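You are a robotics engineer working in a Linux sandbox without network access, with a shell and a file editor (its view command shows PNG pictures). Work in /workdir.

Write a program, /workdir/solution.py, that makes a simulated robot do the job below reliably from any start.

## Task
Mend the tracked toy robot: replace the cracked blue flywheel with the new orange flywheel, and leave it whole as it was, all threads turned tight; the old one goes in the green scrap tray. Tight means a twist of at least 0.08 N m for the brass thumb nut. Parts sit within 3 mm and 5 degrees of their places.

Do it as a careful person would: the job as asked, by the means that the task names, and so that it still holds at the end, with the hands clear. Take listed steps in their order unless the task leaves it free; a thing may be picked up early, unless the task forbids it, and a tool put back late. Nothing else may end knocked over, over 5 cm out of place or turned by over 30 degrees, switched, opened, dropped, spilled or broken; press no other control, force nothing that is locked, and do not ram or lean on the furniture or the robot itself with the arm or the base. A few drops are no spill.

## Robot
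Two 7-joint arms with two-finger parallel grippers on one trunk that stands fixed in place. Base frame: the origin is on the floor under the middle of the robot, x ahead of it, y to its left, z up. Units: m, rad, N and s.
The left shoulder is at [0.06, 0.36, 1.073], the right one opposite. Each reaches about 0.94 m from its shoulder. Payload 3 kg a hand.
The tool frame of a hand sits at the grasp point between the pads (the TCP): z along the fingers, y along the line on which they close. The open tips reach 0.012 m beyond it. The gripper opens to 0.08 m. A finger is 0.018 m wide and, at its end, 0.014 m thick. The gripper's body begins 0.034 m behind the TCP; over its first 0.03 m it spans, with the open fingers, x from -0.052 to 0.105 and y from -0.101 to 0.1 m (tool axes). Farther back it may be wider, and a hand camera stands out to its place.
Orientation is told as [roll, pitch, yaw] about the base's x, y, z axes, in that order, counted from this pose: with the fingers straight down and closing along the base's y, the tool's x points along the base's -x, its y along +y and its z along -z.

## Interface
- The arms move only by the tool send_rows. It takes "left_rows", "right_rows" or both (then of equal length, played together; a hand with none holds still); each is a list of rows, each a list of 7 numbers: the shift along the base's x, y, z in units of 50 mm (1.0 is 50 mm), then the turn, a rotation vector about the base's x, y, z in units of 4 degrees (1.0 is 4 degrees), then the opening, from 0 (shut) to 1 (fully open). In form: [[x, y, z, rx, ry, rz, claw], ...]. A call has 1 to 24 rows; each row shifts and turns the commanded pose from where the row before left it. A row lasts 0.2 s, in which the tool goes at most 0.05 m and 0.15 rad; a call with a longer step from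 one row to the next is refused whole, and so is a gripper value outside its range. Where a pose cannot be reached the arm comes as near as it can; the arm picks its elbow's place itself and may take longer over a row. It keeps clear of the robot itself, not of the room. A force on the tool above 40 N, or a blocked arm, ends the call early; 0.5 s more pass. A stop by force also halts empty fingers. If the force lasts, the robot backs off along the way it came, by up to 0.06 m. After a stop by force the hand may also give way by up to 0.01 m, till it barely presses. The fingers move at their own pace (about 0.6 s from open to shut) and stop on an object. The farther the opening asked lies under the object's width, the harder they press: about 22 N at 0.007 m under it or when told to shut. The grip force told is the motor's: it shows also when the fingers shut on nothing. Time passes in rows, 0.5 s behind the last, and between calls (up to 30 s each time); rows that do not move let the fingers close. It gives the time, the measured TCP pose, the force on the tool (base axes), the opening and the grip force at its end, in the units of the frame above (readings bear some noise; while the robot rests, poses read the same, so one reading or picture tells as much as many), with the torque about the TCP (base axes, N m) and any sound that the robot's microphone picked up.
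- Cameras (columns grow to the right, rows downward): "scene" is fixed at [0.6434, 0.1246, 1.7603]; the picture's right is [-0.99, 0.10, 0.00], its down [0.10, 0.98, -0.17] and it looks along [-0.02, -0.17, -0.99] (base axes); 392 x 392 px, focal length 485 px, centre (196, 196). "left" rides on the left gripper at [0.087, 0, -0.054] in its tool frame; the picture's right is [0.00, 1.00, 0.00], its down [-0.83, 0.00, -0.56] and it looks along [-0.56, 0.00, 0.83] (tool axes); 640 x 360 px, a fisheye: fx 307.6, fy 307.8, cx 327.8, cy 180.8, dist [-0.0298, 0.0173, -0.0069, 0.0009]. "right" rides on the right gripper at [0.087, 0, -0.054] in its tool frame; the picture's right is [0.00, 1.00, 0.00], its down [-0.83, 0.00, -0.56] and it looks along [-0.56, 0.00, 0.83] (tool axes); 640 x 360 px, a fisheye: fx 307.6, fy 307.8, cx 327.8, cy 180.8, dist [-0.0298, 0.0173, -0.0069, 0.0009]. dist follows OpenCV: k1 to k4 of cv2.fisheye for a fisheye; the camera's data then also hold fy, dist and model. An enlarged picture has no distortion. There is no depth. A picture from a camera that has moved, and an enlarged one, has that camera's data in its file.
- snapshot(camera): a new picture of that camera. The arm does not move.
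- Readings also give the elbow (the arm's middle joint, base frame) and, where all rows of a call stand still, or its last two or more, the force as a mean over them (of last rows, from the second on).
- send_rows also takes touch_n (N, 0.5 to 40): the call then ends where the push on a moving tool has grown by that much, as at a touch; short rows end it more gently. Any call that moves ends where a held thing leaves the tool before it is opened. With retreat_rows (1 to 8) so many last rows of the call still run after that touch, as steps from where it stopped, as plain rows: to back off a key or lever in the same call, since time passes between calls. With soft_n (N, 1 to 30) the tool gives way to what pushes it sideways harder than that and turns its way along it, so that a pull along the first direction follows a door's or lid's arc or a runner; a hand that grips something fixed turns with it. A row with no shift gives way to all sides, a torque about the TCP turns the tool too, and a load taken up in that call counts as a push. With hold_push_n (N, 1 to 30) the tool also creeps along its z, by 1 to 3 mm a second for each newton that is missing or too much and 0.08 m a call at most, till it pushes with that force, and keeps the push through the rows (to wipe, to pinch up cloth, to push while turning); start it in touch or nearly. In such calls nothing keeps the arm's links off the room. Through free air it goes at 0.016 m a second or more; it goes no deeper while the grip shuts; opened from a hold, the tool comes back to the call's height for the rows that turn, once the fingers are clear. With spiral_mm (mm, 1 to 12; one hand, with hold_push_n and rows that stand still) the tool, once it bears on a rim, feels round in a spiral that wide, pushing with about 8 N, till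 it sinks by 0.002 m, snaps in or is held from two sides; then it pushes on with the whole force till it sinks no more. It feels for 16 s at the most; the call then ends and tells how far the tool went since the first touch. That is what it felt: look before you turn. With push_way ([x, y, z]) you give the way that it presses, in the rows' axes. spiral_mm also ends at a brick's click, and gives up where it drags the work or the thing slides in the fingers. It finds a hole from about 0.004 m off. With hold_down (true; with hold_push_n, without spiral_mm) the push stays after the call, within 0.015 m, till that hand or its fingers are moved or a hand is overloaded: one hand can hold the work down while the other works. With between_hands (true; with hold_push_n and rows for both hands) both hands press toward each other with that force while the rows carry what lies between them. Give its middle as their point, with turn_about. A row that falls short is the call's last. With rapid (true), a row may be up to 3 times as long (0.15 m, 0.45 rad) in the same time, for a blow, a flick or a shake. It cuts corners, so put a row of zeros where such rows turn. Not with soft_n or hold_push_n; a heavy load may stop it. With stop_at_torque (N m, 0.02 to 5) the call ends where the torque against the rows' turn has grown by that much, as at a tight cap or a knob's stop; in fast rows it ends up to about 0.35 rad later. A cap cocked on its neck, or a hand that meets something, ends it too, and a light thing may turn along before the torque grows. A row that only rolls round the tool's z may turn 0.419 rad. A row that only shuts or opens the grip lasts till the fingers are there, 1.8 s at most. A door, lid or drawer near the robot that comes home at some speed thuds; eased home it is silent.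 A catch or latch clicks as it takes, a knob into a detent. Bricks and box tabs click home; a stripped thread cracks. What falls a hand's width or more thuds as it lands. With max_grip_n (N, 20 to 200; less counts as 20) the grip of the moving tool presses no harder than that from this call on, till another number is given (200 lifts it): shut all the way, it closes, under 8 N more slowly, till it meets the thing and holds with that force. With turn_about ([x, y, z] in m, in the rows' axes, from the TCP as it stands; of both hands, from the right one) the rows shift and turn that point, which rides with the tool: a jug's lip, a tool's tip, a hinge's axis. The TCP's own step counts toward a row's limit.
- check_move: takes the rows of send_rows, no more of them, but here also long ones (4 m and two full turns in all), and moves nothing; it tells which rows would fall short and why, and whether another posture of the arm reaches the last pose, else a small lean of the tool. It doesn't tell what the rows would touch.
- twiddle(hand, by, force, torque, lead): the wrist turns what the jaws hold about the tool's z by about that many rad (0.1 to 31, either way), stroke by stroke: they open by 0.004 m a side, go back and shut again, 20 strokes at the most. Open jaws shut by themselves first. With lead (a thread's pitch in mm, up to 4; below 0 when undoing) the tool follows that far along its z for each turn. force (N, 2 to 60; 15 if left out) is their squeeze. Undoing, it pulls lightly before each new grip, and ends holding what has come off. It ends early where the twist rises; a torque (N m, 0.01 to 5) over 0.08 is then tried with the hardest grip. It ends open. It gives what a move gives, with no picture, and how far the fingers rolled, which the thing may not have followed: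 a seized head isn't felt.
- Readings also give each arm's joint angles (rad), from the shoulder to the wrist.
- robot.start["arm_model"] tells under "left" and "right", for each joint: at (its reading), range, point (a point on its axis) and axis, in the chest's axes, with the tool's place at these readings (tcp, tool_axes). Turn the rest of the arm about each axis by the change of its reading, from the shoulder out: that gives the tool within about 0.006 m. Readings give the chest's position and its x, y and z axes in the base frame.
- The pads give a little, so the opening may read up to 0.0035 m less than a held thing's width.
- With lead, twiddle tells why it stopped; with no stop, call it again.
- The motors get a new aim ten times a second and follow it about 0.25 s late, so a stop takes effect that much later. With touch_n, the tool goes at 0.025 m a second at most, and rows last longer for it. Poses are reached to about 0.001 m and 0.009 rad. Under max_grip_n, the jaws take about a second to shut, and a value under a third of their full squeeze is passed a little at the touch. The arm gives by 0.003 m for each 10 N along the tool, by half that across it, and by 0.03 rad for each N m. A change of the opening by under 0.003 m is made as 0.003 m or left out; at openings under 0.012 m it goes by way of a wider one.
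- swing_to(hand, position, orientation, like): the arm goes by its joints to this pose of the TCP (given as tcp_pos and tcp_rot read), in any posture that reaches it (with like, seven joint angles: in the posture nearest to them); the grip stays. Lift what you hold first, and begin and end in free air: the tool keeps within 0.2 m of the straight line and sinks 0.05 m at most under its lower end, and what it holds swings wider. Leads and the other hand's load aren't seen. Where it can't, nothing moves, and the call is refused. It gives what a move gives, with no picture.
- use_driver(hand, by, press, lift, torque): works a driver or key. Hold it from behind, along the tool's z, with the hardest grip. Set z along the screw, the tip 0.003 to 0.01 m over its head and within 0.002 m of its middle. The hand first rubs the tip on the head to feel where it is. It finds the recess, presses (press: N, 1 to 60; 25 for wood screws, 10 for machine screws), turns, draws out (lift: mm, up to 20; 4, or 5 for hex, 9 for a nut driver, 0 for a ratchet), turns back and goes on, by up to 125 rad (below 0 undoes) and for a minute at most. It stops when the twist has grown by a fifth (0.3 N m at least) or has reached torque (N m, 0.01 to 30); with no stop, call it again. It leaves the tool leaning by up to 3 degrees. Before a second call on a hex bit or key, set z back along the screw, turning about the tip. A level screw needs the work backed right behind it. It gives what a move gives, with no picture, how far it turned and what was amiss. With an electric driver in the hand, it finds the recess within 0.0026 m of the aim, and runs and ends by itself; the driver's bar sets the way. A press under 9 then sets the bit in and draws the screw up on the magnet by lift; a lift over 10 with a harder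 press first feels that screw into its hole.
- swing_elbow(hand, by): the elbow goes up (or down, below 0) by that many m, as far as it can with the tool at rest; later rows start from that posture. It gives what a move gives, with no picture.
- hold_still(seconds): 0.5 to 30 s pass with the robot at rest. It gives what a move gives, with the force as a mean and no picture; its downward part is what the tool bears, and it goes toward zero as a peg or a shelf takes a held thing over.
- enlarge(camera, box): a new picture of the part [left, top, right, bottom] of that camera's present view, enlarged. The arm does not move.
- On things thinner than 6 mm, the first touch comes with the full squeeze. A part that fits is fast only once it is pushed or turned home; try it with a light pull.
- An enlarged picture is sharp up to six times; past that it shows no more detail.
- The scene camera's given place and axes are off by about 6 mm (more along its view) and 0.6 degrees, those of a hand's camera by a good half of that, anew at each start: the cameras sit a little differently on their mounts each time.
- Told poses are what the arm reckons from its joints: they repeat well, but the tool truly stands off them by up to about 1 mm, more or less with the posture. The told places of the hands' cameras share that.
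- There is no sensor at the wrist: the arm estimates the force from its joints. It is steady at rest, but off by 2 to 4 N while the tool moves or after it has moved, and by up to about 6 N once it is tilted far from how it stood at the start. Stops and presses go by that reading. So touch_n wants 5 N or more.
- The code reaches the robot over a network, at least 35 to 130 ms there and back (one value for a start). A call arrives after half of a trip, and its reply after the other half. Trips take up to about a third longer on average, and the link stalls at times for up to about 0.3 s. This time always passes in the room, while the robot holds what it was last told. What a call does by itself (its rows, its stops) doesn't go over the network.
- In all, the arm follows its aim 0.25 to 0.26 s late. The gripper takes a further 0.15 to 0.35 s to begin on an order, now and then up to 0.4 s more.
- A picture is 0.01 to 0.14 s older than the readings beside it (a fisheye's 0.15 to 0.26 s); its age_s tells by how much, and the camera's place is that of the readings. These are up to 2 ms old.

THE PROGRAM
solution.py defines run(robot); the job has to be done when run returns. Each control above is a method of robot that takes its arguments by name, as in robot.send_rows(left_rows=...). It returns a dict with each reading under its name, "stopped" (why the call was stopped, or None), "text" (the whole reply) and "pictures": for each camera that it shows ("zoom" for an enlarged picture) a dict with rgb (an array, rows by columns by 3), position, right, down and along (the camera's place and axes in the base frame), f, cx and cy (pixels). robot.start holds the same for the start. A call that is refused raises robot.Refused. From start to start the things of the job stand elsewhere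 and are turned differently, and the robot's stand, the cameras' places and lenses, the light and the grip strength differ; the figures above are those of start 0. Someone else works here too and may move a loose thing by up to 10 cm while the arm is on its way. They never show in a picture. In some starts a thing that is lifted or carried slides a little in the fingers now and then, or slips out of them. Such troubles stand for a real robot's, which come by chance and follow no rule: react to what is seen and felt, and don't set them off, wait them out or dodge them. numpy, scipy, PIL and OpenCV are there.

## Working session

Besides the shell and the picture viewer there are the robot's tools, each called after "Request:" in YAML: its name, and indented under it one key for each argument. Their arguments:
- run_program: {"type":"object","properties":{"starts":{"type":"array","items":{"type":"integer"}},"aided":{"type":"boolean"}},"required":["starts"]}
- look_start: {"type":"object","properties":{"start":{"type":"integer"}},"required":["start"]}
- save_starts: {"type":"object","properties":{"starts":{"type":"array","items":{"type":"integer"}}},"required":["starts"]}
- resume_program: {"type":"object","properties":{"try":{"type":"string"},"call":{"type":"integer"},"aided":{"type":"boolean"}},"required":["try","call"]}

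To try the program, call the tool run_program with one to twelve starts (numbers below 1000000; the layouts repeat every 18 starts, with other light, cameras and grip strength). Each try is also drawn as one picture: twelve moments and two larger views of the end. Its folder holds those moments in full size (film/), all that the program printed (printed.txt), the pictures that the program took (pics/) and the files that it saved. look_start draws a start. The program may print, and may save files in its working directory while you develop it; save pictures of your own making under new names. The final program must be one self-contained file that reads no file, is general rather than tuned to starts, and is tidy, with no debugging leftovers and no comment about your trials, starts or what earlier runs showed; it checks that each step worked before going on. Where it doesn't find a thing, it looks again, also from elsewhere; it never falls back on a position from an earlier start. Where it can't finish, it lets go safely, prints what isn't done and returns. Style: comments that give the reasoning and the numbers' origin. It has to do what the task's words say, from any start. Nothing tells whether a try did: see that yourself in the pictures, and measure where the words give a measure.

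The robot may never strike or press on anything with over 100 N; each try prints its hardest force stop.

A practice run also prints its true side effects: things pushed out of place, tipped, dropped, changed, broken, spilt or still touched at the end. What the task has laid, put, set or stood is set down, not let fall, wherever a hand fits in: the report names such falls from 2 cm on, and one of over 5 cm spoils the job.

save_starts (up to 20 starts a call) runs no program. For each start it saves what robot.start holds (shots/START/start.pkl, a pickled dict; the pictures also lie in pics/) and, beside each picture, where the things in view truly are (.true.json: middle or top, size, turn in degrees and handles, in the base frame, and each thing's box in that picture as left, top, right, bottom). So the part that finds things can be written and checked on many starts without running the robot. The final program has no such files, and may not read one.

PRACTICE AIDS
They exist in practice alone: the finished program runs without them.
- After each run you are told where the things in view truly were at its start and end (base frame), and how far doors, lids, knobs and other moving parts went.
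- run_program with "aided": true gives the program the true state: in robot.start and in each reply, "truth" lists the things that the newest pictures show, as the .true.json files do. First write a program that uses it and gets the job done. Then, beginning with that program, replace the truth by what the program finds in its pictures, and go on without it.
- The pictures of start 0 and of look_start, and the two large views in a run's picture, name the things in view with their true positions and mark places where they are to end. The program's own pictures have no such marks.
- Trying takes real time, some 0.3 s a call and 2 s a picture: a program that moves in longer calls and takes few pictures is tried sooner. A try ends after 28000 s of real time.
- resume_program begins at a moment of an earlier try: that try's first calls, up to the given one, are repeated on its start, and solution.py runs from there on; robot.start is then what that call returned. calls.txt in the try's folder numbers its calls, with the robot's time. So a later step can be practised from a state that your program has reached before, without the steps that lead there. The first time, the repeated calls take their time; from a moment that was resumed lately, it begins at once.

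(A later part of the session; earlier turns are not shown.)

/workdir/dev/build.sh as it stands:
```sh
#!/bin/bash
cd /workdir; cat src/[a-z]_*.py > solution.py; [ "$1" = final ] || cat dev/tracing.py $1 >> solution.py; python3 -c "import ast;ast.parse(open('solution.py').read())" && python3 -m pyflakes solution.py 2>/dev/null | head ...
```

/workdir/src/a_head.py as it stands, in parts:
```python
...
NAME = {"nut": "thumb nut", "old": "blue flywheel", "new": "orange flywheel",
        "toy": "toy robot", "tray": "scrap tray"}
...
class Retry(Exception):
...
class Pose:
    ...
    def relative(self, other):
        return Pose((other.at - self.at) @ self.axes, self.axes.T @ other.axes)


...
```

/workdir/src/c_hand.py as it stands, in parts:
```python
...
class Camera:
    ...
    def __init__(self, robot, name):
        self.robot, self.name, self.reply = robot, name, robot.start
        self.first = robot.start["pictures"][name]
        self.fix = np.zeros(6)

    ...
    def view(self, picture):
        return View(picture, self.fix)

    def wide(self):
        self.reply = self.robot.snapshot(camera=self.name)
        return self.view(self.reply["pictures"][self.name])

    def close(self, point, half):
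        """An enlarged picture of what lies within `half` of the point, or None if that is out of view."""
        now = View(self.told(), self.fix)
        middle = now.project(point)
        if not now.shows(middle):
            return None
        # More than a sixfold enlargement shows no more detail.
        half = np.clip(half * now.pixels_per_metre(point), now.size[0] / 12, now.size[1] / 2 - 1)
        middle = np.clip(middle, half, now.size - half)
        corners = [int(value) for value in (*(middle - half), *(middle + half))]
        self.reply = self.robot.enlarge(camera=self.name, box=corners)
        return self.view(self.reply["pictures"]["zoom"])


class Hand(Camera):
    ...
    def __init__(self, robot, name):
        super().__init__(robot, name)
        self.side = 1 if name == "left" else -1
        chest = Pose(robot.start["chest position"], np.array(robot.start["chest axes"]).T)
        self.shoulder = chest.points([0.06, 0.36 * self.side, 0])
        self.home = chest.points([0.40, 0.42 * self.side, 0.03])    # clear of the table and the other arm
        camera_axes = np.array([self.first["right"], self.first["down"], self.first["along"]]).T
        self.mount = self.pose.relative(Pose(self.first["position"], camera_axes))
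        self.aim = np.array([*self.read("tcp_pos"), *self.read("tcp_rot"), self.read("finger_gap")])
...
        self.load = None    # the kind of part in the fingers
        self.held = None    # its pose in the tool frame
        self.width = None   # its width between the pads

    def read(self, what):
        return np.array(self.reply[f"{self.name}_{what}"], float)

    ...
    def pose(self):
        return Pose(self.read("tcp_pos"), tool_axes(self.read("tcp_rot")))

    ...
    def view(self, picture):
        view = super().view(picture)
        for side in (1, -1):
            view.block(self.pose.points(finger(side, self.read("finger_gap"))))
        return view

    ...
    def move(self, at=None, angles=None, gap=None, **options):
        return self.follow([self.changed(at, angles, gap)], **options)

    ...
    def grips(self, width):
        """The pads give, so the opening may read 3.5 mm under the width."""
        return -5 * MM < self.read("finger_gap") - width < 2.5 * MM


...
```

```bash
                self.note(kind, upright(place, pose.yaw))
        if len(sightings) < (2 if high else 5):
            raise Lost(f"the {NAME[kind]} could not be seen from enough sides")
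        return [View(view.picture, hand.fix, view.blocked) for view in pictures]

    def calibrate(self, hand, kind):
        """Correct a hand's camera on a part at rest, and fill in the map round that part."""
        if self.on_stud(kind):
            kind = self.stack()[-1]
        level = self.seat(kind)[2] if self.on_stud(kind) else self.table + HEIGHT[kind] if self.on_table(kind) else None
        sightings = []
        for view in self.circle(hand, kind, sightings, True, level):
            self.clutter.carve(view, self.where, self.table)
        self.circle(hand, kind, sightings, False, level)
        hand.calibrated = True

    def survey(self):
        """Find the things, map the table round the toy, and calibrate the hand that will work on it."""
        self.clutter, self.where, sightings = None, {}, []
        for hand in self.hands:
            self.park(hand)
        wheel = self.where["old"] = self.find("old", self.scene.wide())
        self.table = wheel.at[2] - WHEEL_TOP - STUD_TIP
        hand = self.worker = max(self.hands, key=lambda hand: hand.spare_reach(wheel.at, FINGERS_DOWN))
        pictures = self.circle(hand, "old", sightings, True, None)
        self.park(hand)
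        wheel = self.where["old"]
        self.table = wheel.at[2] - WHEEL_TOP - STUD_TIP
        seen = self.see(self.scene, "old", wheel, 25 * MM, 30 * MM)
        if seen:
            self.scene.fix = self.scene.fix + np.r_[View(self.scene.first, self.scene.fix).axes @ (wheel.at - seen.at), 0, 0, 0]
        self.where["nut"] = upright(wheel.at + HEIGHT["nut"] * UP)
        pictures.append(self.find_all())
        if self.stack() != ["nut", "old"]:
            raise Lost("the old wheel and the nut are not seen on the toy")
        self.clutter = Clutter(wheel.at)
        for view in pictures:
            self.clutter.carve(view, self.where, self.table)
        places = [self.where[kind].at[:2] for kind in ("toy", "tray", "new")]
        self.area = np.min(places, 0), np.max(places, 0)
        self.circle(hand, "old", sightings, False, None)

        # Pictures leave the height open by a few mm, so feel for the top of the nut.
        nut, held = self.where["nut"].at * [1, 1, 0] + (self.where["old"].at[2] + HEIGHT["nut"]) * UP, grip_on(0)
        yaw = STEPS[rate(hand, held, nut, STEPS, 12 * MM, self.terrain("toy", *self.stack())).argmax()]
        self.travel(hand, nut + (TIP + 15 * MM) * UP, [0, 0, yaw], gap=12 * MM)
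        touched = not hand.rise(-30 * MM, step=1.5 * MM, touch_n=TOUCH)
        level = hand.pose.at[2] - TIP - HEIGHT["nut"]
        hand.rise(HOVER)
        hand.fix, place, misfit = correct_camera(sightings, level)
        if not touched or misfit > 6 or abs(hand.fix[:3]).max() > 15 * MM:
            raise Lost("the nut was not felt where it was seen")
        error = (level - WHEEL_TOP - STUD_TIP - self.table) * UP
        self.table += error[2]
        self.scene.fix = self.scene.fix + np.r_[View(self.scene.first, self.scene.fix).axes @ error, 0, 0, 0]
        self.where = {kind: pose.shifted(error) for kind, pose in self.where.items()}
        self.where["toy"] = upright(place - WHEEL_TOP * UP, self.where["toy"].yaw)
        for kind in ("old", "nut"):
            self.where[kind] = upright(self.seat(kind), self.where[kind].yaw)
        hand.calibrated = True
E
cat > src/f_steps.py <<'E'


# ---------------------------------------------------------------------------------------------
# Taking and placing the parts

Place = namedtuple("Place", "top cost yaw", defaults=(0, None))     # yaw: of a wheel's lugs, if it matters
Grip = namedtuple("Grip", "hand held yaw width")


class Handler(Bench):
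    """Picks parts up, lays them down and puts them on the stud."""

    def __init__(self, robot):
        super().__init__(robot)
        self.refused = []       # places where a part found no footing

    def rating(self, hand, kind, held, top, yaws, gap):
        if apart(top, self.where["toy"].at) > ON_AXIS:
            return rate(hand, held, top, yaws, gap, self.terrain(kind))
        # Upright fingers are clear of the toy all round the stud, so the hand must not lean there.
        if held.axes[2, 2] > -np.cos(0.15):
            return np.full(len(yaws), -np.inf)
        return rate(hand, held, top, yaws, gap, self.terrain(kind, "toy", *self.stack()))

    def grips(self, kind):
        """Each way to take a part, with a score for each yaw of the hand, counted from the part's."""
        part = self.where[kind]
        widths = {2 * RADIUS[kind]: np.zeros(len(STEPS))}
        if kind in WHEELS:
            # On the rim, a pad is clear of the lugs from 40 degrees off. The lugs' ends will do, too.
            off_lugs = np.degrees(abs(wrap(STEPS + TURN / 4, TURN / 2)))
            widths = {48 * MM: np.interp(off_lugs, [40, 60], [-0.4, 0], left=-np.inf),
                      58 * MM: np.where(off_lugs < 1, -0.8, -np.inf)}
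        # Leaning gains reach and room. Beyond these limits the gripper's body would meet the table.
        for hand, pitch, width in product(self.hands, (0, 0.2, -0.25, 0.35, 0.5, 0.65), widths):
            held = grip_on(HEIGHT[kind] - 2.5 * MM, pitch)
            scores = self.rating(hand, kind, held, part.at, part.yaw + STEPS, width + 14 * MM)
            scores += widths[width] - 2 * abs(pitch) - 0.5 * (not hand.calibrated)
            if scores.max() > -np.inf:
                yield Grip(hand, held, part.yaw, width), scores

    def placings(self, kind, grip, part_yaw, place):
        """Scores for going from each yaw of the hand (rows) to each yaw at the place (columns), and those yaws."""
        yaws = grip.yaw + STEPS + (0 if place.yaw is None else wrap(place.yaw - part_yaw, TURN / 2))
        turns = STEPS - STEPS[:, None]
        scores = self.rating(grip.hand, kind, grip.held, place.top, yaws, grip.width + 8 * MM) - 0.05 * abs(turns)
        if place.yaw is not None:
            scores[abs(wrap(turns, TURN / 2)) > 0.01] = -np.inf
        return scores - place.cost, yaws

    def choose_grip(self, kind, places):
        """The best grip that suits both the part's present place and one of these, or None."""
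        best, choice = -np.inf, None
        for grip, taking in self.grips(kind):
            for place in places:
                scores = taking + self.placings(kind, grip, grip.yaw, place)[0].max(1)
                if scores.max() > best:
                    best, choice = scores.max(), grip._replace(yaw=grip.yaw + STEPS[scores.argmax()])
        return choice

    def choose_place(self, hand, places):
        """The best of these places for the part as it is held now, and the hand's yaw there, or None."""
        grip, best, choice = Grip(hand, hand.held, hand.aim[5], hand.width), -np.inf, None
        for place in places:
            scores, yaws = self.placings(hand.load, grip, hand.pose.carry(hand.held).yaw, place)
            scores = scores[len(STEPS) // 2]
            if scores.max() > best:
                best, choice = scores.max(), (place, yaws[scores.argmax()])
        return choice

    def spots(self, kind):
        """Free places on the table from which the hand that works on the stud can take the part again.
        The table's edge is not known, so they keep to where things stood, or a little to the far side."""
        low, high = self.area
        tops = box(np.arange(low[0] - 0.02, high[0] + 0.06, 0.015), np.arange(low[1] - 0.02, high[1] + 0.1, 0.015),
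                   [self.table + HEIGHT[kind]])
        terrain, now = self.terrain(kind), self.where[kind].at if kind in self.where else self.carrier().pose.at
        free = [terrain.top(tops, SPAN[kind] + margin) <= self.table + MM for margin in (20 * MM, 32 * MM, 45 * MM)]
        usable = (free[0] & (apart(tops, self.where["tray"].at) > 0.07)
                  & (self.worker.spare_reach(tops, FINGERS_DOWN) > 10 * MM))
        for place in self.refused:
            usable &= apart(tops, place) > 0.03
        cost = (3 * apart(tops, self.where["toy"].at) + 3 * apart(tops, now) - 0.5 * np.sum(free, 0)
                + 10 * apart(tops, np.clip(tops[:, :2], low, high)))
        order = np.flatnonzero(usable)[cost[usable].argsort()]
        return [Place(tops[i], cost[i]) for i in (*order[:8], *order[8::10][:12])]

    def close_on(self, kind, grip):
        """Come down round a part and shut the fingers on it. It is measured from above and again
        between the fingers, since it may be moved at any time."""
        hand, planned = grip.hand, self.where[kind]
        at, angles = levelling(grip.held, planned.at, grip.yaw)
        self.travel(hand, at + HOVER * UP, angles, gap=grip.width + 14 * MM)
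        seen = self.inspect(hand, kind)
        turned = wrap(seen.yaw - planned.yaw, TURN / 2) if kind in WHEELS else 0
        if apart(seen.at, planned.at) > 5 * MM or abs(seen.at - planned.at)[2] > 3 * MM or abs(turned) > 0.15:
            raise Retry(f"the {NAME[kind]} lies otherwise than was planned for")
        at, angles = levelling(grip.held, seen.at, grip.yaw + turned)
        hand.move(at + HOVER / 2 * UP, angles, step=10 * MM, touch_n=TOUCH) and hand.move(at, step=4 * MM, touch_n=TOUCH)
        if hand.pose.at[2] - at[2] > 2 * MM:
            raise Retry(f"the fingers met something on their way down to the {NAME[kind]}")
        if apart(self.inspect(hand, kind).at, seen.at) > 3 * MM:
            raise Retry(f"the {NAME[kind]} was moved")
        hand.move(gap=0)
        if not hand.grips(grip.width):
            hand.move(gap=grip.width + 14 * MM)
            raise Lost(f"the fingers did not shut on the {NAME[kind]}")

    def take(self, kind, places):
        """The hand that holds the part, in a grip that suits one of the places; None if there is no such grip."""
        if self.carrier():
            return self.carrier()
        grip = self.choose_grip(kind, places)
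        while grip and not grip.hand.calibrated:
            self.calibrate(grip.hand, kind)
            grip = self.choose_grip(kind, places)
        if grip is None:
            return None
        self.close_on(kind, grip)
        hand, from_stud = grip.hand, self.on_stud(kind)
        held = hand.pose.relative(self.where[kind])
        if from_stud and kind == "nut":
            self.try_lifting_nut(hand)
        way_up = self.where["toy"].at[2] + HEIGHT[kind] - self.where[kind].at[2] if from_stud else 0
        hand.load, hand.held, hand.width = kind, held, grip.width
        del self.where[kind]
        if not hand.rise(way_up + 8 * MM, step=4 * MM):
            raise Retry(f"the {NAME[kind]} could not be lifted")
        self.inspect_load(hand)
        return hand

    def try_lifting_nut(self, hand):
        """If the thread still holds, the toy comes up with the nut: lift only 4 mm and look."""
        wheel = self.stack()[-1]
        before = self.where[wheel]
        hand.rise(4 * MM, step=2 * MM)
        after = self.see(hand, wheel, before, 5 * MM, 6 * MM) if wheel != "nut" else before
        if after is None or after.at[2] - before.at[2] > 2 * MM:
            hand.rise(-4 * MM, step=2 * MM)
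            hand.move(gap=NUT_GAP)
            raise Retry("the nut is not free of the thread yet")

    def inspect_load(self, hand):
        """Measure how the part sits in the fingers: it may have slid. Returns its pose in the room."""
        kind, guess = hand.load, hand.pose.carry(hand.held)
        view = hand.close(guess.at, SPAN[kind] + 10 * MM)
        if not hand.grips(hand.width):
            raise Lost(f"the {NAME[kind]} slipped out of the fingers")
        for swing in (0, 0.3, -0.3):    # it can only swing about the line on which the fingers close
            swung = Pose(guess.at, rotation(swing * hand.pose.axes[:, 1]) @ guess.axes)
            pose = self.measure(view, kind, swung, 8 * MM, 8 * MM, lean=0.15)
            if pose:
                hand.held = hand.pose.relative(pose)
                return pose
        raise Retry(f"the {NAME[kind]} cannot be made out between the fingers")

    def lower_onto(self, hand, top):
        """Lower the load until it bears on something. True if that is at the height expected."""
        level = levelling(hand.held, top, hand.aim[5])[0][2]
        if hand.aim[2] < level + 5 * MM or hand.rise(level + 4 * MM - hand.aim[2], step=4 * MM, touch_n=TOUCH):
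            hand.rise(level - 8 * MM - hand.aim[2], step=1.5 * MM, touch_n=TOUCH)
        if not hand.grips(hand.width):
            raise Lost(f"the {NAME[hand.load]} slipped out of the fingers")
        return abs(hand.pose.at[2] - level) < 4 * MM

    def release(self, hand):
        self.where[hand.load] = hand.pose.carry(hand.held)
        hand.load = None
        hand.move(gap=hand.width + 8 * MM)
        hand.rise(HOVER, step=12 * MM)

    def lay(self, hand, places, in_tray=False):
        kind, choice = hand.load, self.choose_place(hand, places)
        if choice is None:
            raise Retry(f"there is no room to lay the {NAME[kind]} down")
        top, yaw = choice[0].top, choice[1]
        self.travel(hand, *levelling(hand.held, top + (TRAY_RIM + 8 * MM if in_tray else 12 * MM) * UP, yaw))
        if in_tray:
            tray = self.inspect(hand, "tray")
            if apart(tray.at, top) > 4 * MM:
                raise Retry("the tray stands otherwise than was planned for")
        now = self.inspect_load(hand)
        hand.move(*levelling(hand.held, np.array([*top[:2], now.at[2]]), yaw))
        if not self.lower_onto(hand, top):
            self.refused.append(top)
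            hand.rise(20 * MM)
            raise Lost(f"the {NAME[kind]} found no footing where it was to be laid")
        self.release(hand)
        self.inspect(hand, kind)

    def set_aside(self, kind):
        spots = self.spots(kind)
        hand = self.take(kind, spots)
        if hand is None:
            # The map may only be too cautious here; views from round the part clear that up.
            self.calibrate(min(self.hands, key=lambda hand: apart(hand.shoulder, self.where[kind].at)), kind)
            raise Retry(f"there is no way to take the {NAME[kind]}")
        self.lay(hand, spots)

    def inspect_stud(self, hand):
        """Measure the stud's tip, past the load. A wheel on the stud gives its distance more exactly."""
        toy, stack = self.where["toy"], self.stack()
        view = hand.close(toy.at - 12 * MM * UP, 32 * MM)
        if view:
            view.block(np.vstack(solids(hand.load, hand.pose.carry(hand.held))))
            wheel = stack and self.measure(view, stack[0], self.where[stack[0]], 10 * MM, 6 * MM)
            if wheel:
                self.note(stack[0], wheel)
                tip = refine(view, STUD.covered([(0, 24, -21, -11)]), upright(wheel.at - WHEEL_TOP * UP),
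                             [1 * MM, 1 * MM, 0.05 * MM, 0.002, 0.002, 0.001], (1, 0.6, 0.3, 0.2))
            else:
                tip = fit(view, STUD, upright(toy.at), 10 * MM, 4 * MM, lean=0.01)
            if tip.share > FOUND and abs(tip.at[2] - toy.at[2]) < 4 * MM:
                self.where["toy"] = upright([*tip.at[:2], toy.at[2]], toy.yaw)
                return tip.at
        raise Lost("the stud is not where it was")

    def inspect_heading(self, hand):
        toy = self.where["toy"]
        seen = self.measure(hand.wide(), "toy", toy, 3 * MM, 0)
        if seen:
            self.where["toy"] = upright(toy.at, seen.yaw)

    def mount(self, kind, lugs=None):
        """Put a part on the stud; `lugs` is a wheel's yaw on the toy. If no grip suits both ends of
        the way, the part is first laid where a better one can be had."""
        def seat():
            return [Place(self.seat(kind), 0, None if lugs is None else self.where["toy"].yaw + lugs)]

        hand = self.take(kind, seat())
        # The bore forgives about 1 mm. After a miss, measure anew and try a little to each side.
        for aside in 0.8 * MM * np.array([[0, 0, 0], [0, 0, 0], [1, 0, 0], [-1, 0, 0], [0, 1, 0], [0, -1, 0]]):
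            choice = hand and self.choose_place(hand, seat())
            if not choice:
                return self.set_aside(kind)
            # From this high the camera sees the stud past the part.
            view_point = self.where["toy"].at + (36 * MM if kind == "nut" else 55 * MM) * UP
            self.travel(hand, *levelling(hand.held, view_point, choice[1]))
            tip = self.inspect_stud(hand)
            part, yaw = self.inspect_load(hand), hand.aim[5]
            if lugs is not None:
                self.inspect_heading(hand)
                yaw += np.clip(wrap(seat()[0].yaw - part.yaw, TURN / 2), -0.2, 0.2)
            hand.settle(*levelling(hand.held, tip + aside + (HEIGHT[kind] + 3 * MM) * UP, yaw))
            hand.rise(-7.5 * MM, step=2 * MM)
            if self.inspect_load(hand).at[2] < tip[2] + HEIGHT[kind] - 2.5 * MM:
                self.lower_onto(hand, self.seat(kind) + THREAD * (kind == "nut") * UP)
                self.release(hand)
                self.inspect(hand, kind)
                return None
            hand.rise(12 * MM, step=4 * MM)
        self.set_aside(kind)
        raise Retry(f"the {NAME[kind]} would not go on the stud")


# ---------------------------------------------------------------------------------------------
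# The job

NUT_GAP = 36 * MM       # the opening at which the hand turns back round the nut
TIGHT = 0.08            # N m


class Job(Handler):
    def __init__(self, robot):
        super().__init__(robot)
        self.lugs = None        # the old wheel's yaw on the toy
        self.tight_height = None    # of the tight nut's top over the wheel's, as the camera reads it
        self.scrapped = self.tight = self.checked = False

    def over_nut(self):
        """Bring the hand over the nut. Returns the range of yaws in which it is free to turn there."""
        hand, top = self.worker, self.seat("nut")
        low, high = hand.yaw_range(top)
        yaws = np.arange(low + 0.2, high - 0.2, 0.05)
        at, angles = levelling(grip_on(10 * MM), top, yaws)
        room = self.terrain("toy", *self.stack()).room(hand.outline(NUT_GAP), at, tool_axes(angles))
        room *= hand.spare_reach(at, tool_axes(angles)) > 2 * MM
        for least, width in ((3, 1.2), (2, 0.8), (1, 0.35)):
            runs, count = label(room >= least)
            arc = max((yaws[runs == k + 1] for k in range(count)), key=len, default=yaws[:1])
            if arc[-1] - arc[0] >= width:
                self.travel(hand, self.where["nut"].at + HOVER * UP, [0, 0, arc.mean()], gap=NUT_GAP)
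                return arc[0], arc[-1]
        raise Lost("the hand has no room to turn the nut")

    def nut_rise(self):
        """How far the nut stands above its tight place, to about 0.15 mm, from one picture of it and the wheel."""
        view = self.worker.close(self.where["nut"].at - 8 * MM * UP, 40 * MM)
        stack = self.stack()
        nut = self.measure(view, "nut", self.where["nut"], 12 * MM, 8 * MM)
        if nut:
            self.note("nut", nut)
        wheel = nut and self.measure(view, stack[-1], self.where[stack[-1]], 5 * MM, 5 * MM)
        if not wheel or stack != self.stack():
            raise Lost("the nut is not on the wheel as it was")
        self.where[stack[-1]] = wheel
        if self.tight_height is None:
            self.tight_height = nut.at[2] - wheel.at[2]
        return nut.at[2] - wheel.at[2] - self.tight_height

    def strokes(self, arc, total, longest, press):
        """Turn the nut by `total` (above 0 undoes it) in equal strokes; returns the twist that each ended with.
        The toy stands loose, so each stroke also presses it on the table, by aiming `press` lower."""
        hand, twists = self.worker, []
        count = int(np.ceil(abs(total) / min(longest, arc[1] - arc[0]) - 1e-6))
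        turn = total / count
        start = [0, 0, np.mean(arc) - turn / 2]
        for _ in range(count):
            # The pads cover the nut's head, 8.5 mm, and stay 5 mm above the wheel.
            at = self.where["nut"].at + (TIP - 8.5 * MM) * UP
            if not hand.follow([hand.changed(at), hand.changed(at, start), hand.changed(at, start, 0)], 8 * MM) \
                    or not hand.grips(2 * RADIUS["nut"]):
                hand.move(gap=NUT_GAP)
                raise Lost("the fingers did not shut on the nut")
            turned = hand.follow([hand.changed(at - press * UP), hand.changed(at - press * UP, [0, 0, start[2] + turn])])
            loaded = hand.read("moment")[2]
            hand.move(gap=NUT_GAP)
            if not turned:
                raise Lost("the hand was stopped while it turned the nut")
            # The torque reading drifts with the posture, so the twist is what it drops by on letting go.
            twists.append(np.sign(turn) * (hand.read("moment")[2] - loaded))
            nut = self.where["nut"]
            level = np.clip(nut.at[2] + LEAD * turn / TURN, self.seat("nut")[2], self.seat("nut")[2] + THREAD)
            self.where["nut"] = upright([*nut.at[:2], level])
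        hand.move(at)
        return twists

    def remove_nut(self):
        arc = self.over_nut()
        rise = self.nut_rise()
        if self.lugs is None:
            self.inspect_heading(self.worker)
            self.lugs = self.where["old"].yaw - self.where["toy"].yaw
        if rise < 0.5 * MM:
            # Short strokes under a firm press break it loose without swinging the toy round.
            self.strokes(arc, 1.2, 0.3, 7 * MM)
        # A third of a turn more than the thread's length allows for the error of the measured rise.
        while rise < THREAD - 2 * LEAD:
            before = rise
            self.strokes(arc, 2.25 * TURN, TURN, 3.5 * MM)
            rise = self.nut_rise()
            if rise - before < LEAD:
                raise Retry("the nut does not come up")
        self.strokes(arc, max(THREAD - rise, 0) / LEAD * TURN + TURN / 3, TURN, 3.5 * MM)
        self.worker.rise(HOVER, step=15 * MM)
        self.set_aside("nut")

    def scrap_old(self):
        place = [Place(self.where["tray"].at + (TRAY_FLOOR + HEIGHT["old"]) * UP)]
        hand = self.take("old", place)
        if hand and self.choose_place(hand, place):
            self.lay(hand, place, in_tray=True)
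        elif not self.in_tray("old"):
            self.set_aside("old")
        self.scrapped = self.in_tray("old")

    def tighten(self):
        """Run the nut down in long strokes until it is nearly home: the toy would turn with a long
        stroke that went too far. Short strokes under a firm press do the rest."""
        arc = self.over_nut()
        rise = self.nut_rise()
        while rise > 0.7 * MM:
            before, turns = rise, min(2.25, (rise - 0.45 * MM) / LEAD)
            self.strokes(arc, -turns * TURN, TURN, 4.5 * MM)
            rise = self.nut_rise()
            if turns > 1 and before - rise < turns * LEAD / 3:
                self.worker.rise(HOVER, step=15 * MM)
                self.set_aside("nut")
                raise Retry("the thread did not take")
        # One reading of the twist is off by about 0.04 N m, so several in a row have to show it.
        twists = []
        while len(twists) < 3 or min(twists[-3:]) < TIGHT or np.mean(twists[-3:]) < 1.4 * TIGHT:
            if len(twists) == 26:
                raise Retry("the nut does not get tight")
            turn = 0.22 if twists and twists[-1] > TIGHT else 0.3
            twists += self.strokes(arc, -turn, turn, 8.5 * MM)
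        self.worker.rise(HOVER, step=15 * MM)
        self.tight = self.nut_rise() < 0.5 * MM
        self.inspect_heading(self.worker)

    def lug_error(self):
        return wrap(self.where["toy"].yaw + self.lugs - self.where["new"].yaw, TURN / 2)

    def align_wheel(self):
        """The wheel spins freely on its hub: turn its lugs to where the old wheel's stood."""
        turn, best, choice = np.clip(self.lug_error(), -0.6, 0.6), -np.inf, None
        for grip, scores in self.grips("new"):
            for share in (0.5, 1):
                yaws = grip.yaw + STEPS + share * turn
                scores = scores + self.rating(grip.hand, "new", grip.held, self.seat("new"), yaws, grip.width + 8 * MM)
            if grip.hand is self.worker and scores.max() > best:
                best, choice = scores.max(), grip._replace(yaw=grip.yaw + STEPS[scores.argmax()])
        if choice is None:
            raise Retry("the hand has no room to turn the wheel")
        hand = self.worker
        self.close_on("new", choice)
        hand.move(angles=hand.aim[3:6] + np.clip(self.lug_error(), -0.6, 0.6) * UP)
        hand.move(gap=choice.width + 8 * MM)
        hand.rise(HOVER, step=12 * MM)
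        self.tight = self.nut_rise() < 0.5 * MM
        self.inspect_heading(hand)

    def last_look(self):
        """With the hands clear, see that everything is still where it belongs."""
        wheel, toy = self.where["new"], self.where["toy"]
        self.find_all()
        if self.on_stud("new"):
            # The close look has told the lugs' angle more exactly.
            self.where["new"] = upright(self.where["new"].at, wheel.yaw - toy.yaw + self.where["toy"].yaw)
        self.checked = self.stack() == ["nut", "new"] and self.in_tray("old")

    def next_step(self):
        """What has to be done next, as (its name, the step), judged by where the things are now."""
        if not self.on_stud("new"):
            if self.on_stud("nut"):
                return "take off the nut", self.remove_nut
            if not self.on_table("nut"):
                return "lay the nut aside", partial(self.set_aside, "nut")
        if not (self.scrapped and self.in_tray("old")):
            return "lay the old wheel in the tray", self.scrap_old
        if not self.on_stud("new"):
            return "put on the new wheel", partial(self.mount, "new", self.lugs)
        if not self.on_stud("nut"):
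            self.tight = False
            return "put the nut back on", partial(self.mount, "nut")
        if not self.tight:
            return "tighten the nut", self.tighten
        if abs(self.lug_error()) > np.radians(2.5):
            return "set the wheel's lugs straight", self.align_wheel
        return (None, None) if self.checked else ("check the finished toy", self.last_look)

    def back_off(self):
        """After a step has failed: open fingers that have lost their load, and lift empty ones clear."""
        for hand in self.hands:
            if hand.load and not hand.grips(hand.width):
                self.release(hand)
                self.robot.hold_still(seconds=1)    # let the part come to rest
                self.unsure = True
            elif not hand.load and hand.aim[2] < self.table + 0.11:
                hand.rise(HOVER, step=12 * MM)

    def mend(self):
        """Returns what is left undone, or None."""
        tries = Counter()
        while True:
            name, step = (("find the things", self.survey) if not (self.worker and self.worker.calibrated)
                          else ("find the things again", self.find_all) if self.unsure else self.next_step())
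            if step is None:
                return None
            tries[name] += 1
            if tries[name] > 8:
                return name
            try:
                self.unsure = False
                step()
            except (Retry, self.robot.Refused) as reason:
                print(f"Trying to {name}: {reason}.")
                self.unsure = isinstance(reason, Lost)
                self.back_off()

    def let_go(self):
        """Set down whatever is still held, at worst right where it is, and take the hands away."""
        hand = self.carrier()
        if hand:
            with suppress(Retry):
                self.set_aside(hand.load)
            if hand.load:
                hand.move([*hand.aim[:2], self.table + TIP], step=3 * MM, touch_n=TOUCH)
                self.release(hand)
        for hand in self.hands:
            with suppress(Retry):
                self.park(hand)


def run(robot):
    job = Job(robot)
    undone = job.mend()
    job.let_go()
    print(f"Not done: could not {undone}, nor do what comes after it." if undone else "The toy robot is mended.")
E
python3 - <<'E'
p='/workdir/src/a_head.py'; s=open(p).read()
s=s.replace('''import cv2
import numpy as np
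from scipy.optimize''','''from collections import Counter, namedtuple
from contextlib import suppress
from functools import lru_cache, partial
from itertools import chain, product

import cv2
import numpy as np
from scipy.ndimage import label, maximum_filter1d
from scipy.optimize''')
s=s.replace('''    """A step did not work out; the hands are safe and it can be begun again."""
''','''    """A step did not work out, but can be begun again."""


class Lost(Retry):
    """A step did not work out, and the things have to be looked for again first."""
''')
open(p,'w').write(s)
p='/workdir/src/d_map.py'; s=open(p).read()
s=s.replace('''def rate(hand''','''@lru_cache(maxsize=4)
def terrain_of(clutter, cells_left, things, table):
    return Terrain(clutter, dict(things), table)


STEPS = np.radians(np.arange(-450, 451, 5))     # the yaws that are tried, from wherever they are counted


def rate(hand''')
open(p,'w').write(s)
p='/workdir/src/c_hand.py'; s=open(p).read()
s=s.replace("        self.calibrated = False\n","        self.calibrated = self.parked = False\n")
s=s.replace("        aims = [self.aim]\n","        aims, self.parked = [self.aim], False\n")
s=s.replace("            self.aim = part[-1]\n","            self.aim = part[-1].copy()\n")
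open(p,'w').write(s)
p='/workdir/src/e_job.py'; s=open(p).read()
s=s.replace("""            hand.parked = True
            if not hand.follow""","""            if not hand.follow""")
s=s.replace("        self.clutter = None\n        self.worker","        self.unsure = False     # whether they have to be looked for again\n        self.clutter = None\n        self.worker")
open(p,'w').write(s)
E
cat > dev/trace.py <<'E'


# ======================= development tracing (not part of the final program) =======================
import json as _json, pickle as _pickle, time as _time, traceback as _tb
_T = {'f': None, 'n': 0, 'job': None, 'depth': 0}
np.set_printoptions(precision=4, suppress=True, linewidth=200)
def _log(*a):
    j = _T['job']; t = max(float(h.reply['time_s']) for h in j.hands) if j else 0
    _T['f'].write(f"{t:6.1f} " + '  ' * _T['depth'] + ' '.join(str(x) for x in a) + '\n'); _T['f'].flush()
def _fmt(x):
    if isinstance(x, Pose): return f"<{np.round(x.at,4).tolist()} yaw {np.degrees(x.yaw):.1f} tilt {np.degrees(x.tilt):.1f} s {x.share:.2f}>"
    if isinstance(x, Camera): return x.name
    if isinstance(x, View): return f"pic{getattr(x,'n','')}"
    if isinstance(x, Grip): return f"Grip({x.hand.name} lean {np.arcsin(x.held.axes[0,2]):.2f} yaw {x.yaw:.2f} w {x.width:.3f})"
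    if isinstance(x, Place): return f"Place({np.round(x.top,3).tolist()})"
    if isinstance(x, (list, tuple)): return '[' + ' '.join(_fmt(y) for y in x[:3 if x and not isinstance(x[0], float) else 30]) + ']'
    if isinstance(x, float): return f"{x:.4f}"
    if isinstance(x, np.ndarray): return str(np.round(x, 4).tolist())
    return str(x)[:40]
def _wrap(cls, name, enter=True):
    f = getattr(cls, name)
    def g(self, *a, **k):
        if enter: _log(name, *map(_fmt, a)); _T['depth'] += 1
        try: r = f(self, *a, **k)
        finally: _T['depth'] -= enter
        if not enter: _log(name, *map(_fmt, a[:2]), '->', _fmt(r))
        elif r is not None: _log('  ->', _fmt(r))
        return r
    setattr(cls, name, g)
for _n in 'survey find_all calibrate take close_on try_lifting_nut lay set_aside mount remove_nut scrap_old tighten align_wheel last_look back_off release find'.split(): _wrap(Job, _n)
for _n in 'choose_grip choose_place over_nut nut_rise lower_onto inspect_stud lug_error'.split(): _wrap(Job, _n, False)
_strokes = Job.strokes
def _s(self, arc, total, longest, press):
    r = _strokes(self, arc, total, longest, press); _log(f'strokes {total:.2f}', np.round(r, 2).tolist()); return r
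Job.strokes = _s
def _wrapfit(name):
    f = globals()[name]
    def g(view, model, guess, *a, **k):
        r = f(view, model, guess, *a, **k); _log(name, _fmt(view), model.edges.__name__[:-6], _fmt(r), 'off', np.round((r.at - guess.at) * 1000, 1).tolist()); return r
    globals()[name] = g
_wrapfit('fit'); _wrapfit('fit_flat')
_cc = correct_camera
def correct_camera(s, level):
    r = _cc(s, level); _log('camera', np.round(r[0][:3] * 1000, 1), np.round(np.degrees(r[0][3:]), 2), r[1], f'misfit {r[2]:.1f}', level); return r
def _wrappic(name):
    f = getattr(Camera, name)
    def g(self, *a):
        v = f(self, *a)
        if v is None: _log('not in view'); return v
        _T['n'] += 1; v.n = _T['n']; cv2.imwrite(f'p{v.n:03d}.png', v.rgb[..., ::-1]); j = _T['job']
        e = dict(n=v.n, camera=self.name, how=name, cam={k: x for k, x in v.picture.items() if k != 'rgb'}, fix=v.fix, where={k: (p.at, p.axes) for k, p in j.where.items()}, table=j.table,
                 read={k: x for k, x in self.reply.items() if k.startswith(self.name)})
        with open('pics.pkl', 'ab') as o: _pickle.dump(e, o)
        return v
    setattr(Camera, name, g)
_wrappic('wide'); _wrappic('close')
_follow = Hand.follow
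def _f(self, w, *a, **k):
    r = _follow(self, w, *a, **k)
    if not r: _log('STOP', self.name, self.reply['stopped'], 'goal', np.array(w)[-1], 'at', self.pose.at, 'F', self.read('force'), 'gap', self.read('finger_gap'))
    return r
Hand.follow = _f
_carve = Clutter.carve
def _c(self, view, where, table):
    _carve(self, view, where, table); t = Terrain(self, where, table).heights
    cv2.imwrite('map.png', cv2.applyColorMap((np.sqrt(t / 0.2) * 255).clip(0, 255).astype(np.uint8), cv2.COLORMAP_TURBO)[::-1])
Clutter.carve = _c
_init = Job.__init__
def _i(self, robot): _init(self, robot); _T['job'] = self
Job.__init__ = _i
_print = print
def print(*a): _log('PRINT', *a); _print(*a)
_run = run
def run(robot):
    _T.update(f=open('trace.txt', 'w'), n=0, depth=0, job=None); t0 = _time.time()
    try: _run(robot)
    except Exception: print(_tb.format_exc()[-900:])
    _log('END pictures', _T['n'], 'real', round(_time.time() - t0))
E
cat > dev/build.sh <<'E'
#!/bin/bash
cd /workdir; cat src/[a-z]_*.py > solution.py; [ "$1" = final ] || cat dev/trace.py $1 >> solution.py; python3 -c "import ast;ast.parse(open('solution.py').read())" && python3 -m pyflakes solution.py 2>/dev/null | head; wc -l solution.py
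E
chmod +x dev/build.sh; mv dev/trace.py dev/tracing.py; sed -i 's#dev/trace.py#dev/tracing.py#' dev/build.sh; dev/build.sh; python3 -c "import solution"
```

```text
1617 solution.py
```

Request:
run_program:
  starts: [1]

```text
start 1: the program crashed; ended at 12 s after 7 calls; force stops 0; side effects: none; picture: runs/019_start1/film.png
truly, at the start (base frame, m): tracked toy robot middle [0.612, 0.015, 0.833], turned -93.0 degrees; orange flywheel middle [0.708, 0.218, 0.805], turned -86.0 degrees; brass thumb nut middle [0.612, 0.019, 0.863], turned -93.0 degrees; cracked blue flywheel middle [0.612, 0.019, 0.851], turned -93.0 degrees; green scrap tray top [0.69, -0.13, 0.804], turned -87.0 degrees; green scrap tray middle [0.69, -0.13, 0.813], turned -87.0 degrees
truly, at the end (base frame, m): tracked toy robot middle [0.612, 0.015, 0.833], turned -93.0 degrees; orange flywheel middle [0.708, 0.218, 0.805], turned -86.0 degrees; brass thumb nut middle [0.612, 0.019, 0.863], turned -93.0 degrees; cracked blue flywheel middle [0.612, 0.019, 0.851], turned -93.0 degrees; green scrap tray top [0.69, -0.13, 0.804], turned -87.0 degrees; green scrap tray middle [0.69, -0.13, 0.813], turned -87.0 degrees; trophy cup middle [0.885, 0.05, 0.853], turned -100.0 degrees; red score dial middle [0.903, -0.077, 0.817], turned to 0.0 degrees (shut 0.0, open 200.0); blue score dial middle [0.903, -0.169, 0.817], turned to 0.0 degrees (shut 0.0, open 200.0)
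truly, parts that move: red score dial turns from 0 (shut) to 200 (open) degrees: 0 at the start, 0 to 0 on the way, 0 at the end; blue score dial turns from 0 (shut) to 200 (open) degrees: 0 at the start, 0 to 0 on the way, 0 at the end
Traceback (most recent call last):
  File "solution.py", line 1615, in run
    try: _run(robot)
         ~~~~^^^^^^^
  File "solution.py", line 1537, in run
    undone = job.mend()
  File "solution.py", line 1515, in mend
    step()
    ~~~~^^
  File "solution.py", line 1563, in g
    try: r = f(self, *a, **k)
             ~^^^^^^^^^^^^^^^
  File "solution.py", line 1025, in survey
    pictures = self.circle(hand, "old", sightings, True, None)
  File "solution.py", line 991, in circle
    pictures.append(hand.wide())
                    ~~~~~~~~~^^
  File "solution.py", line 1587, in g
    v = f(self, *a)
  File "solution.py", line 515, in wide
    return self.view(self.reply["pictures"][self.name])
           ~~~~~~~~~^^^^^^^^^^^^^^^^^^^^^^^^^^^^^^^^^^^
  File "solution.py", line 562, in view
    view.block(self.pose.points(finger(side, self.read("finger_gap"))))
               ^^^^^^^^^
  File "solution.py", line 553, in pose
    return Pose(self.read("tcp_pos"), tool_axes(self.read("tcp_rot")))
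                ~~~~~~~~~^^^^^^^^^^^
  File "solution.py", line 549, in read
    return np.array(self.reply[f"{self.name}_{what}"], float)
                    ~~~~~~~~~~^^^^^^^^^^^^^^^^^^^^^^^
KeyError: 'left_tcp_pos'

During handling of the above exception, another exception occurred:

Traceback (most recent call last):
  File "solution.py", line 1616, in run
    except Exception: print(_tb.format_exc()[-900:])
                      ~~~~~^^^^^^^^^^^^^^^^^^^^^^^^^
  File "solution.py", line 1611, in print
    def print(*a): _log('PRINT', *a); _print(*a)
                   ~~~~^^^^^^^^^^^^^
  File "solution.py", line 1547, in _log
    j = _T['job']; t = max(float(h.reply['time_s']) for h in j.hands) if j else 0
                       ~~~^^^^^^^^^^^^^^^^^^^^^^^^^^^^^^^^^^^^^^^^^^^
  File "solution.py", line 1547, in <genexpr>
    j = _T['job']; t = max(float(h.reply['time_s']) for h in j.hands) if j else 0
                                 ~~~~~~~^^^^^^^^^^
KeyError: 'time_s'
```

```bash
cd /workdir; python3 - <<'E'
p='/workdir/src/c_hand.py'; s=open(p).read()
s=s.replace("        self.robot, self.name, self.reply = robot, name, robot.start\n","        self.robot, self.name = robot, name\n")
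s=s.replace("""        self.reply = self.robot.snapshot(camera=self.name)
        return self.view(self.reply["pictures"][self.name])
""","""        return self.view(self.robot.snapshot(camera=self.name)["pictures"][self.name])
""")
s=s.replace("""        self.reply = self.robot.enlarge(camera=self.name, box=corners)
        return self.view(self.reply["pictures"]["zoom"])
""","""        return self.view(self.robot.enlarge(camera=self.name, box=corners)["pictures"]["zoom"])
""")
s=s.replace("        self.side = 1 if","        self.reply = robot.start\n        self.side = 1 if")
open(p,'w').write(s)
p='/workdir/src/f_steps.py'; s=open(p).read()
s=s.replace("""        if not hand.grips(hand.width):
            raise Lost(f"the {NAME[kind]} slipped out of the fingers")
        for swing""","""        for swing""")
s=s.replace("""            if pose:
                hand.held = hand.pose.relative(pose)
                return pose
        raise Retry(f"the {NAME[kind]} cannot be made out between the fingers")
""","""            if pose and hand.grips(hand.width):
                hand.held = hand.pose.relative(pose)
                return pose
        hand.move()     # for a fresh reading of the opening
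        raise Retry(f"the {NAME[kind]} is not seen between the fingers")
""")
open(p,'w').write(s)
p='/workdir/dev/tracing.py'; s=open(p).read()
s=s.replace("in self.reply.items()","in getattr(self,'reply',{}).items()")
open(p,'w').write(s)
E
dev/build.sh
```

```text
1615 solution.py
```

Request:
run_program:
  starts: [1]

```text
start 1: the program ran to its end; ended at 462 s after 304 calls; force stops 0; side effects: none; picture: runs/020_start1/film.png
truly, at the start (base frame, m): tracked toy robot middle [0.612, 0.015, 0.833], turned -93.0 degrees; orange flywheel middle [0.708, 0.218, 0.805], turned -86.0 degrees; brass thumb nut middle [0.612, 0.019, 0.863], turned -93.0 degrees; cracked blue flywheel middle [0.612, 0.019, 0.851], turned -93.0 degrees; green scrap tray top [0.69, -0.13, 0.804], turned -87.0 degrees; green scrap tray middle [0.69, -0.13, 0.813], turned -87.0 degrees
truly, at the end (base frame, m): tracked toy robot middle [0.616, 0.015, 0.833], turned -101.0 degrees; orange flywheel middle [0.616, 0.019, 0.851], turned -100.0 degrees; brass thumb nut middle [0.616, 0.02, 0.863], turned 23.0 degrees; cracked blue flywheel middle [0.69, -0.13, 0.809], turned -77.0 degrees; green scrap tray top [0.69, -0.13, 0.804], turned -87.0 degrees
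truly, parts that move: red score dial turns from 0 (shut) to 200 (open) degrees: 0 at the start, 0 to 0 on the way, 0 at the end; blue score dial turns from 0 (shut) to 200 (open) degrees: 0 at the start, 0 to 0 on the way, 0 at the end; white flipper toy robot rear wheels turns from 0 (shut) to 360 (open) degrees: -0 at the start, -0 to -0 on the way, -0 at the end; white flipper toy robot front wheels turns from 0 (shut) to 360 (open) degrees: -0 at the start, -0 to -0 on the way, -0 at the end; grey scoop of the white robot turns from 0 (shut) to 70 (open) degrees: -0 at the start, -0 to -0 on the way, -0 at the end
Trying to put the nut back on: the thumb nut lies otherwise than was planned for.
The toy robot is mended.
```

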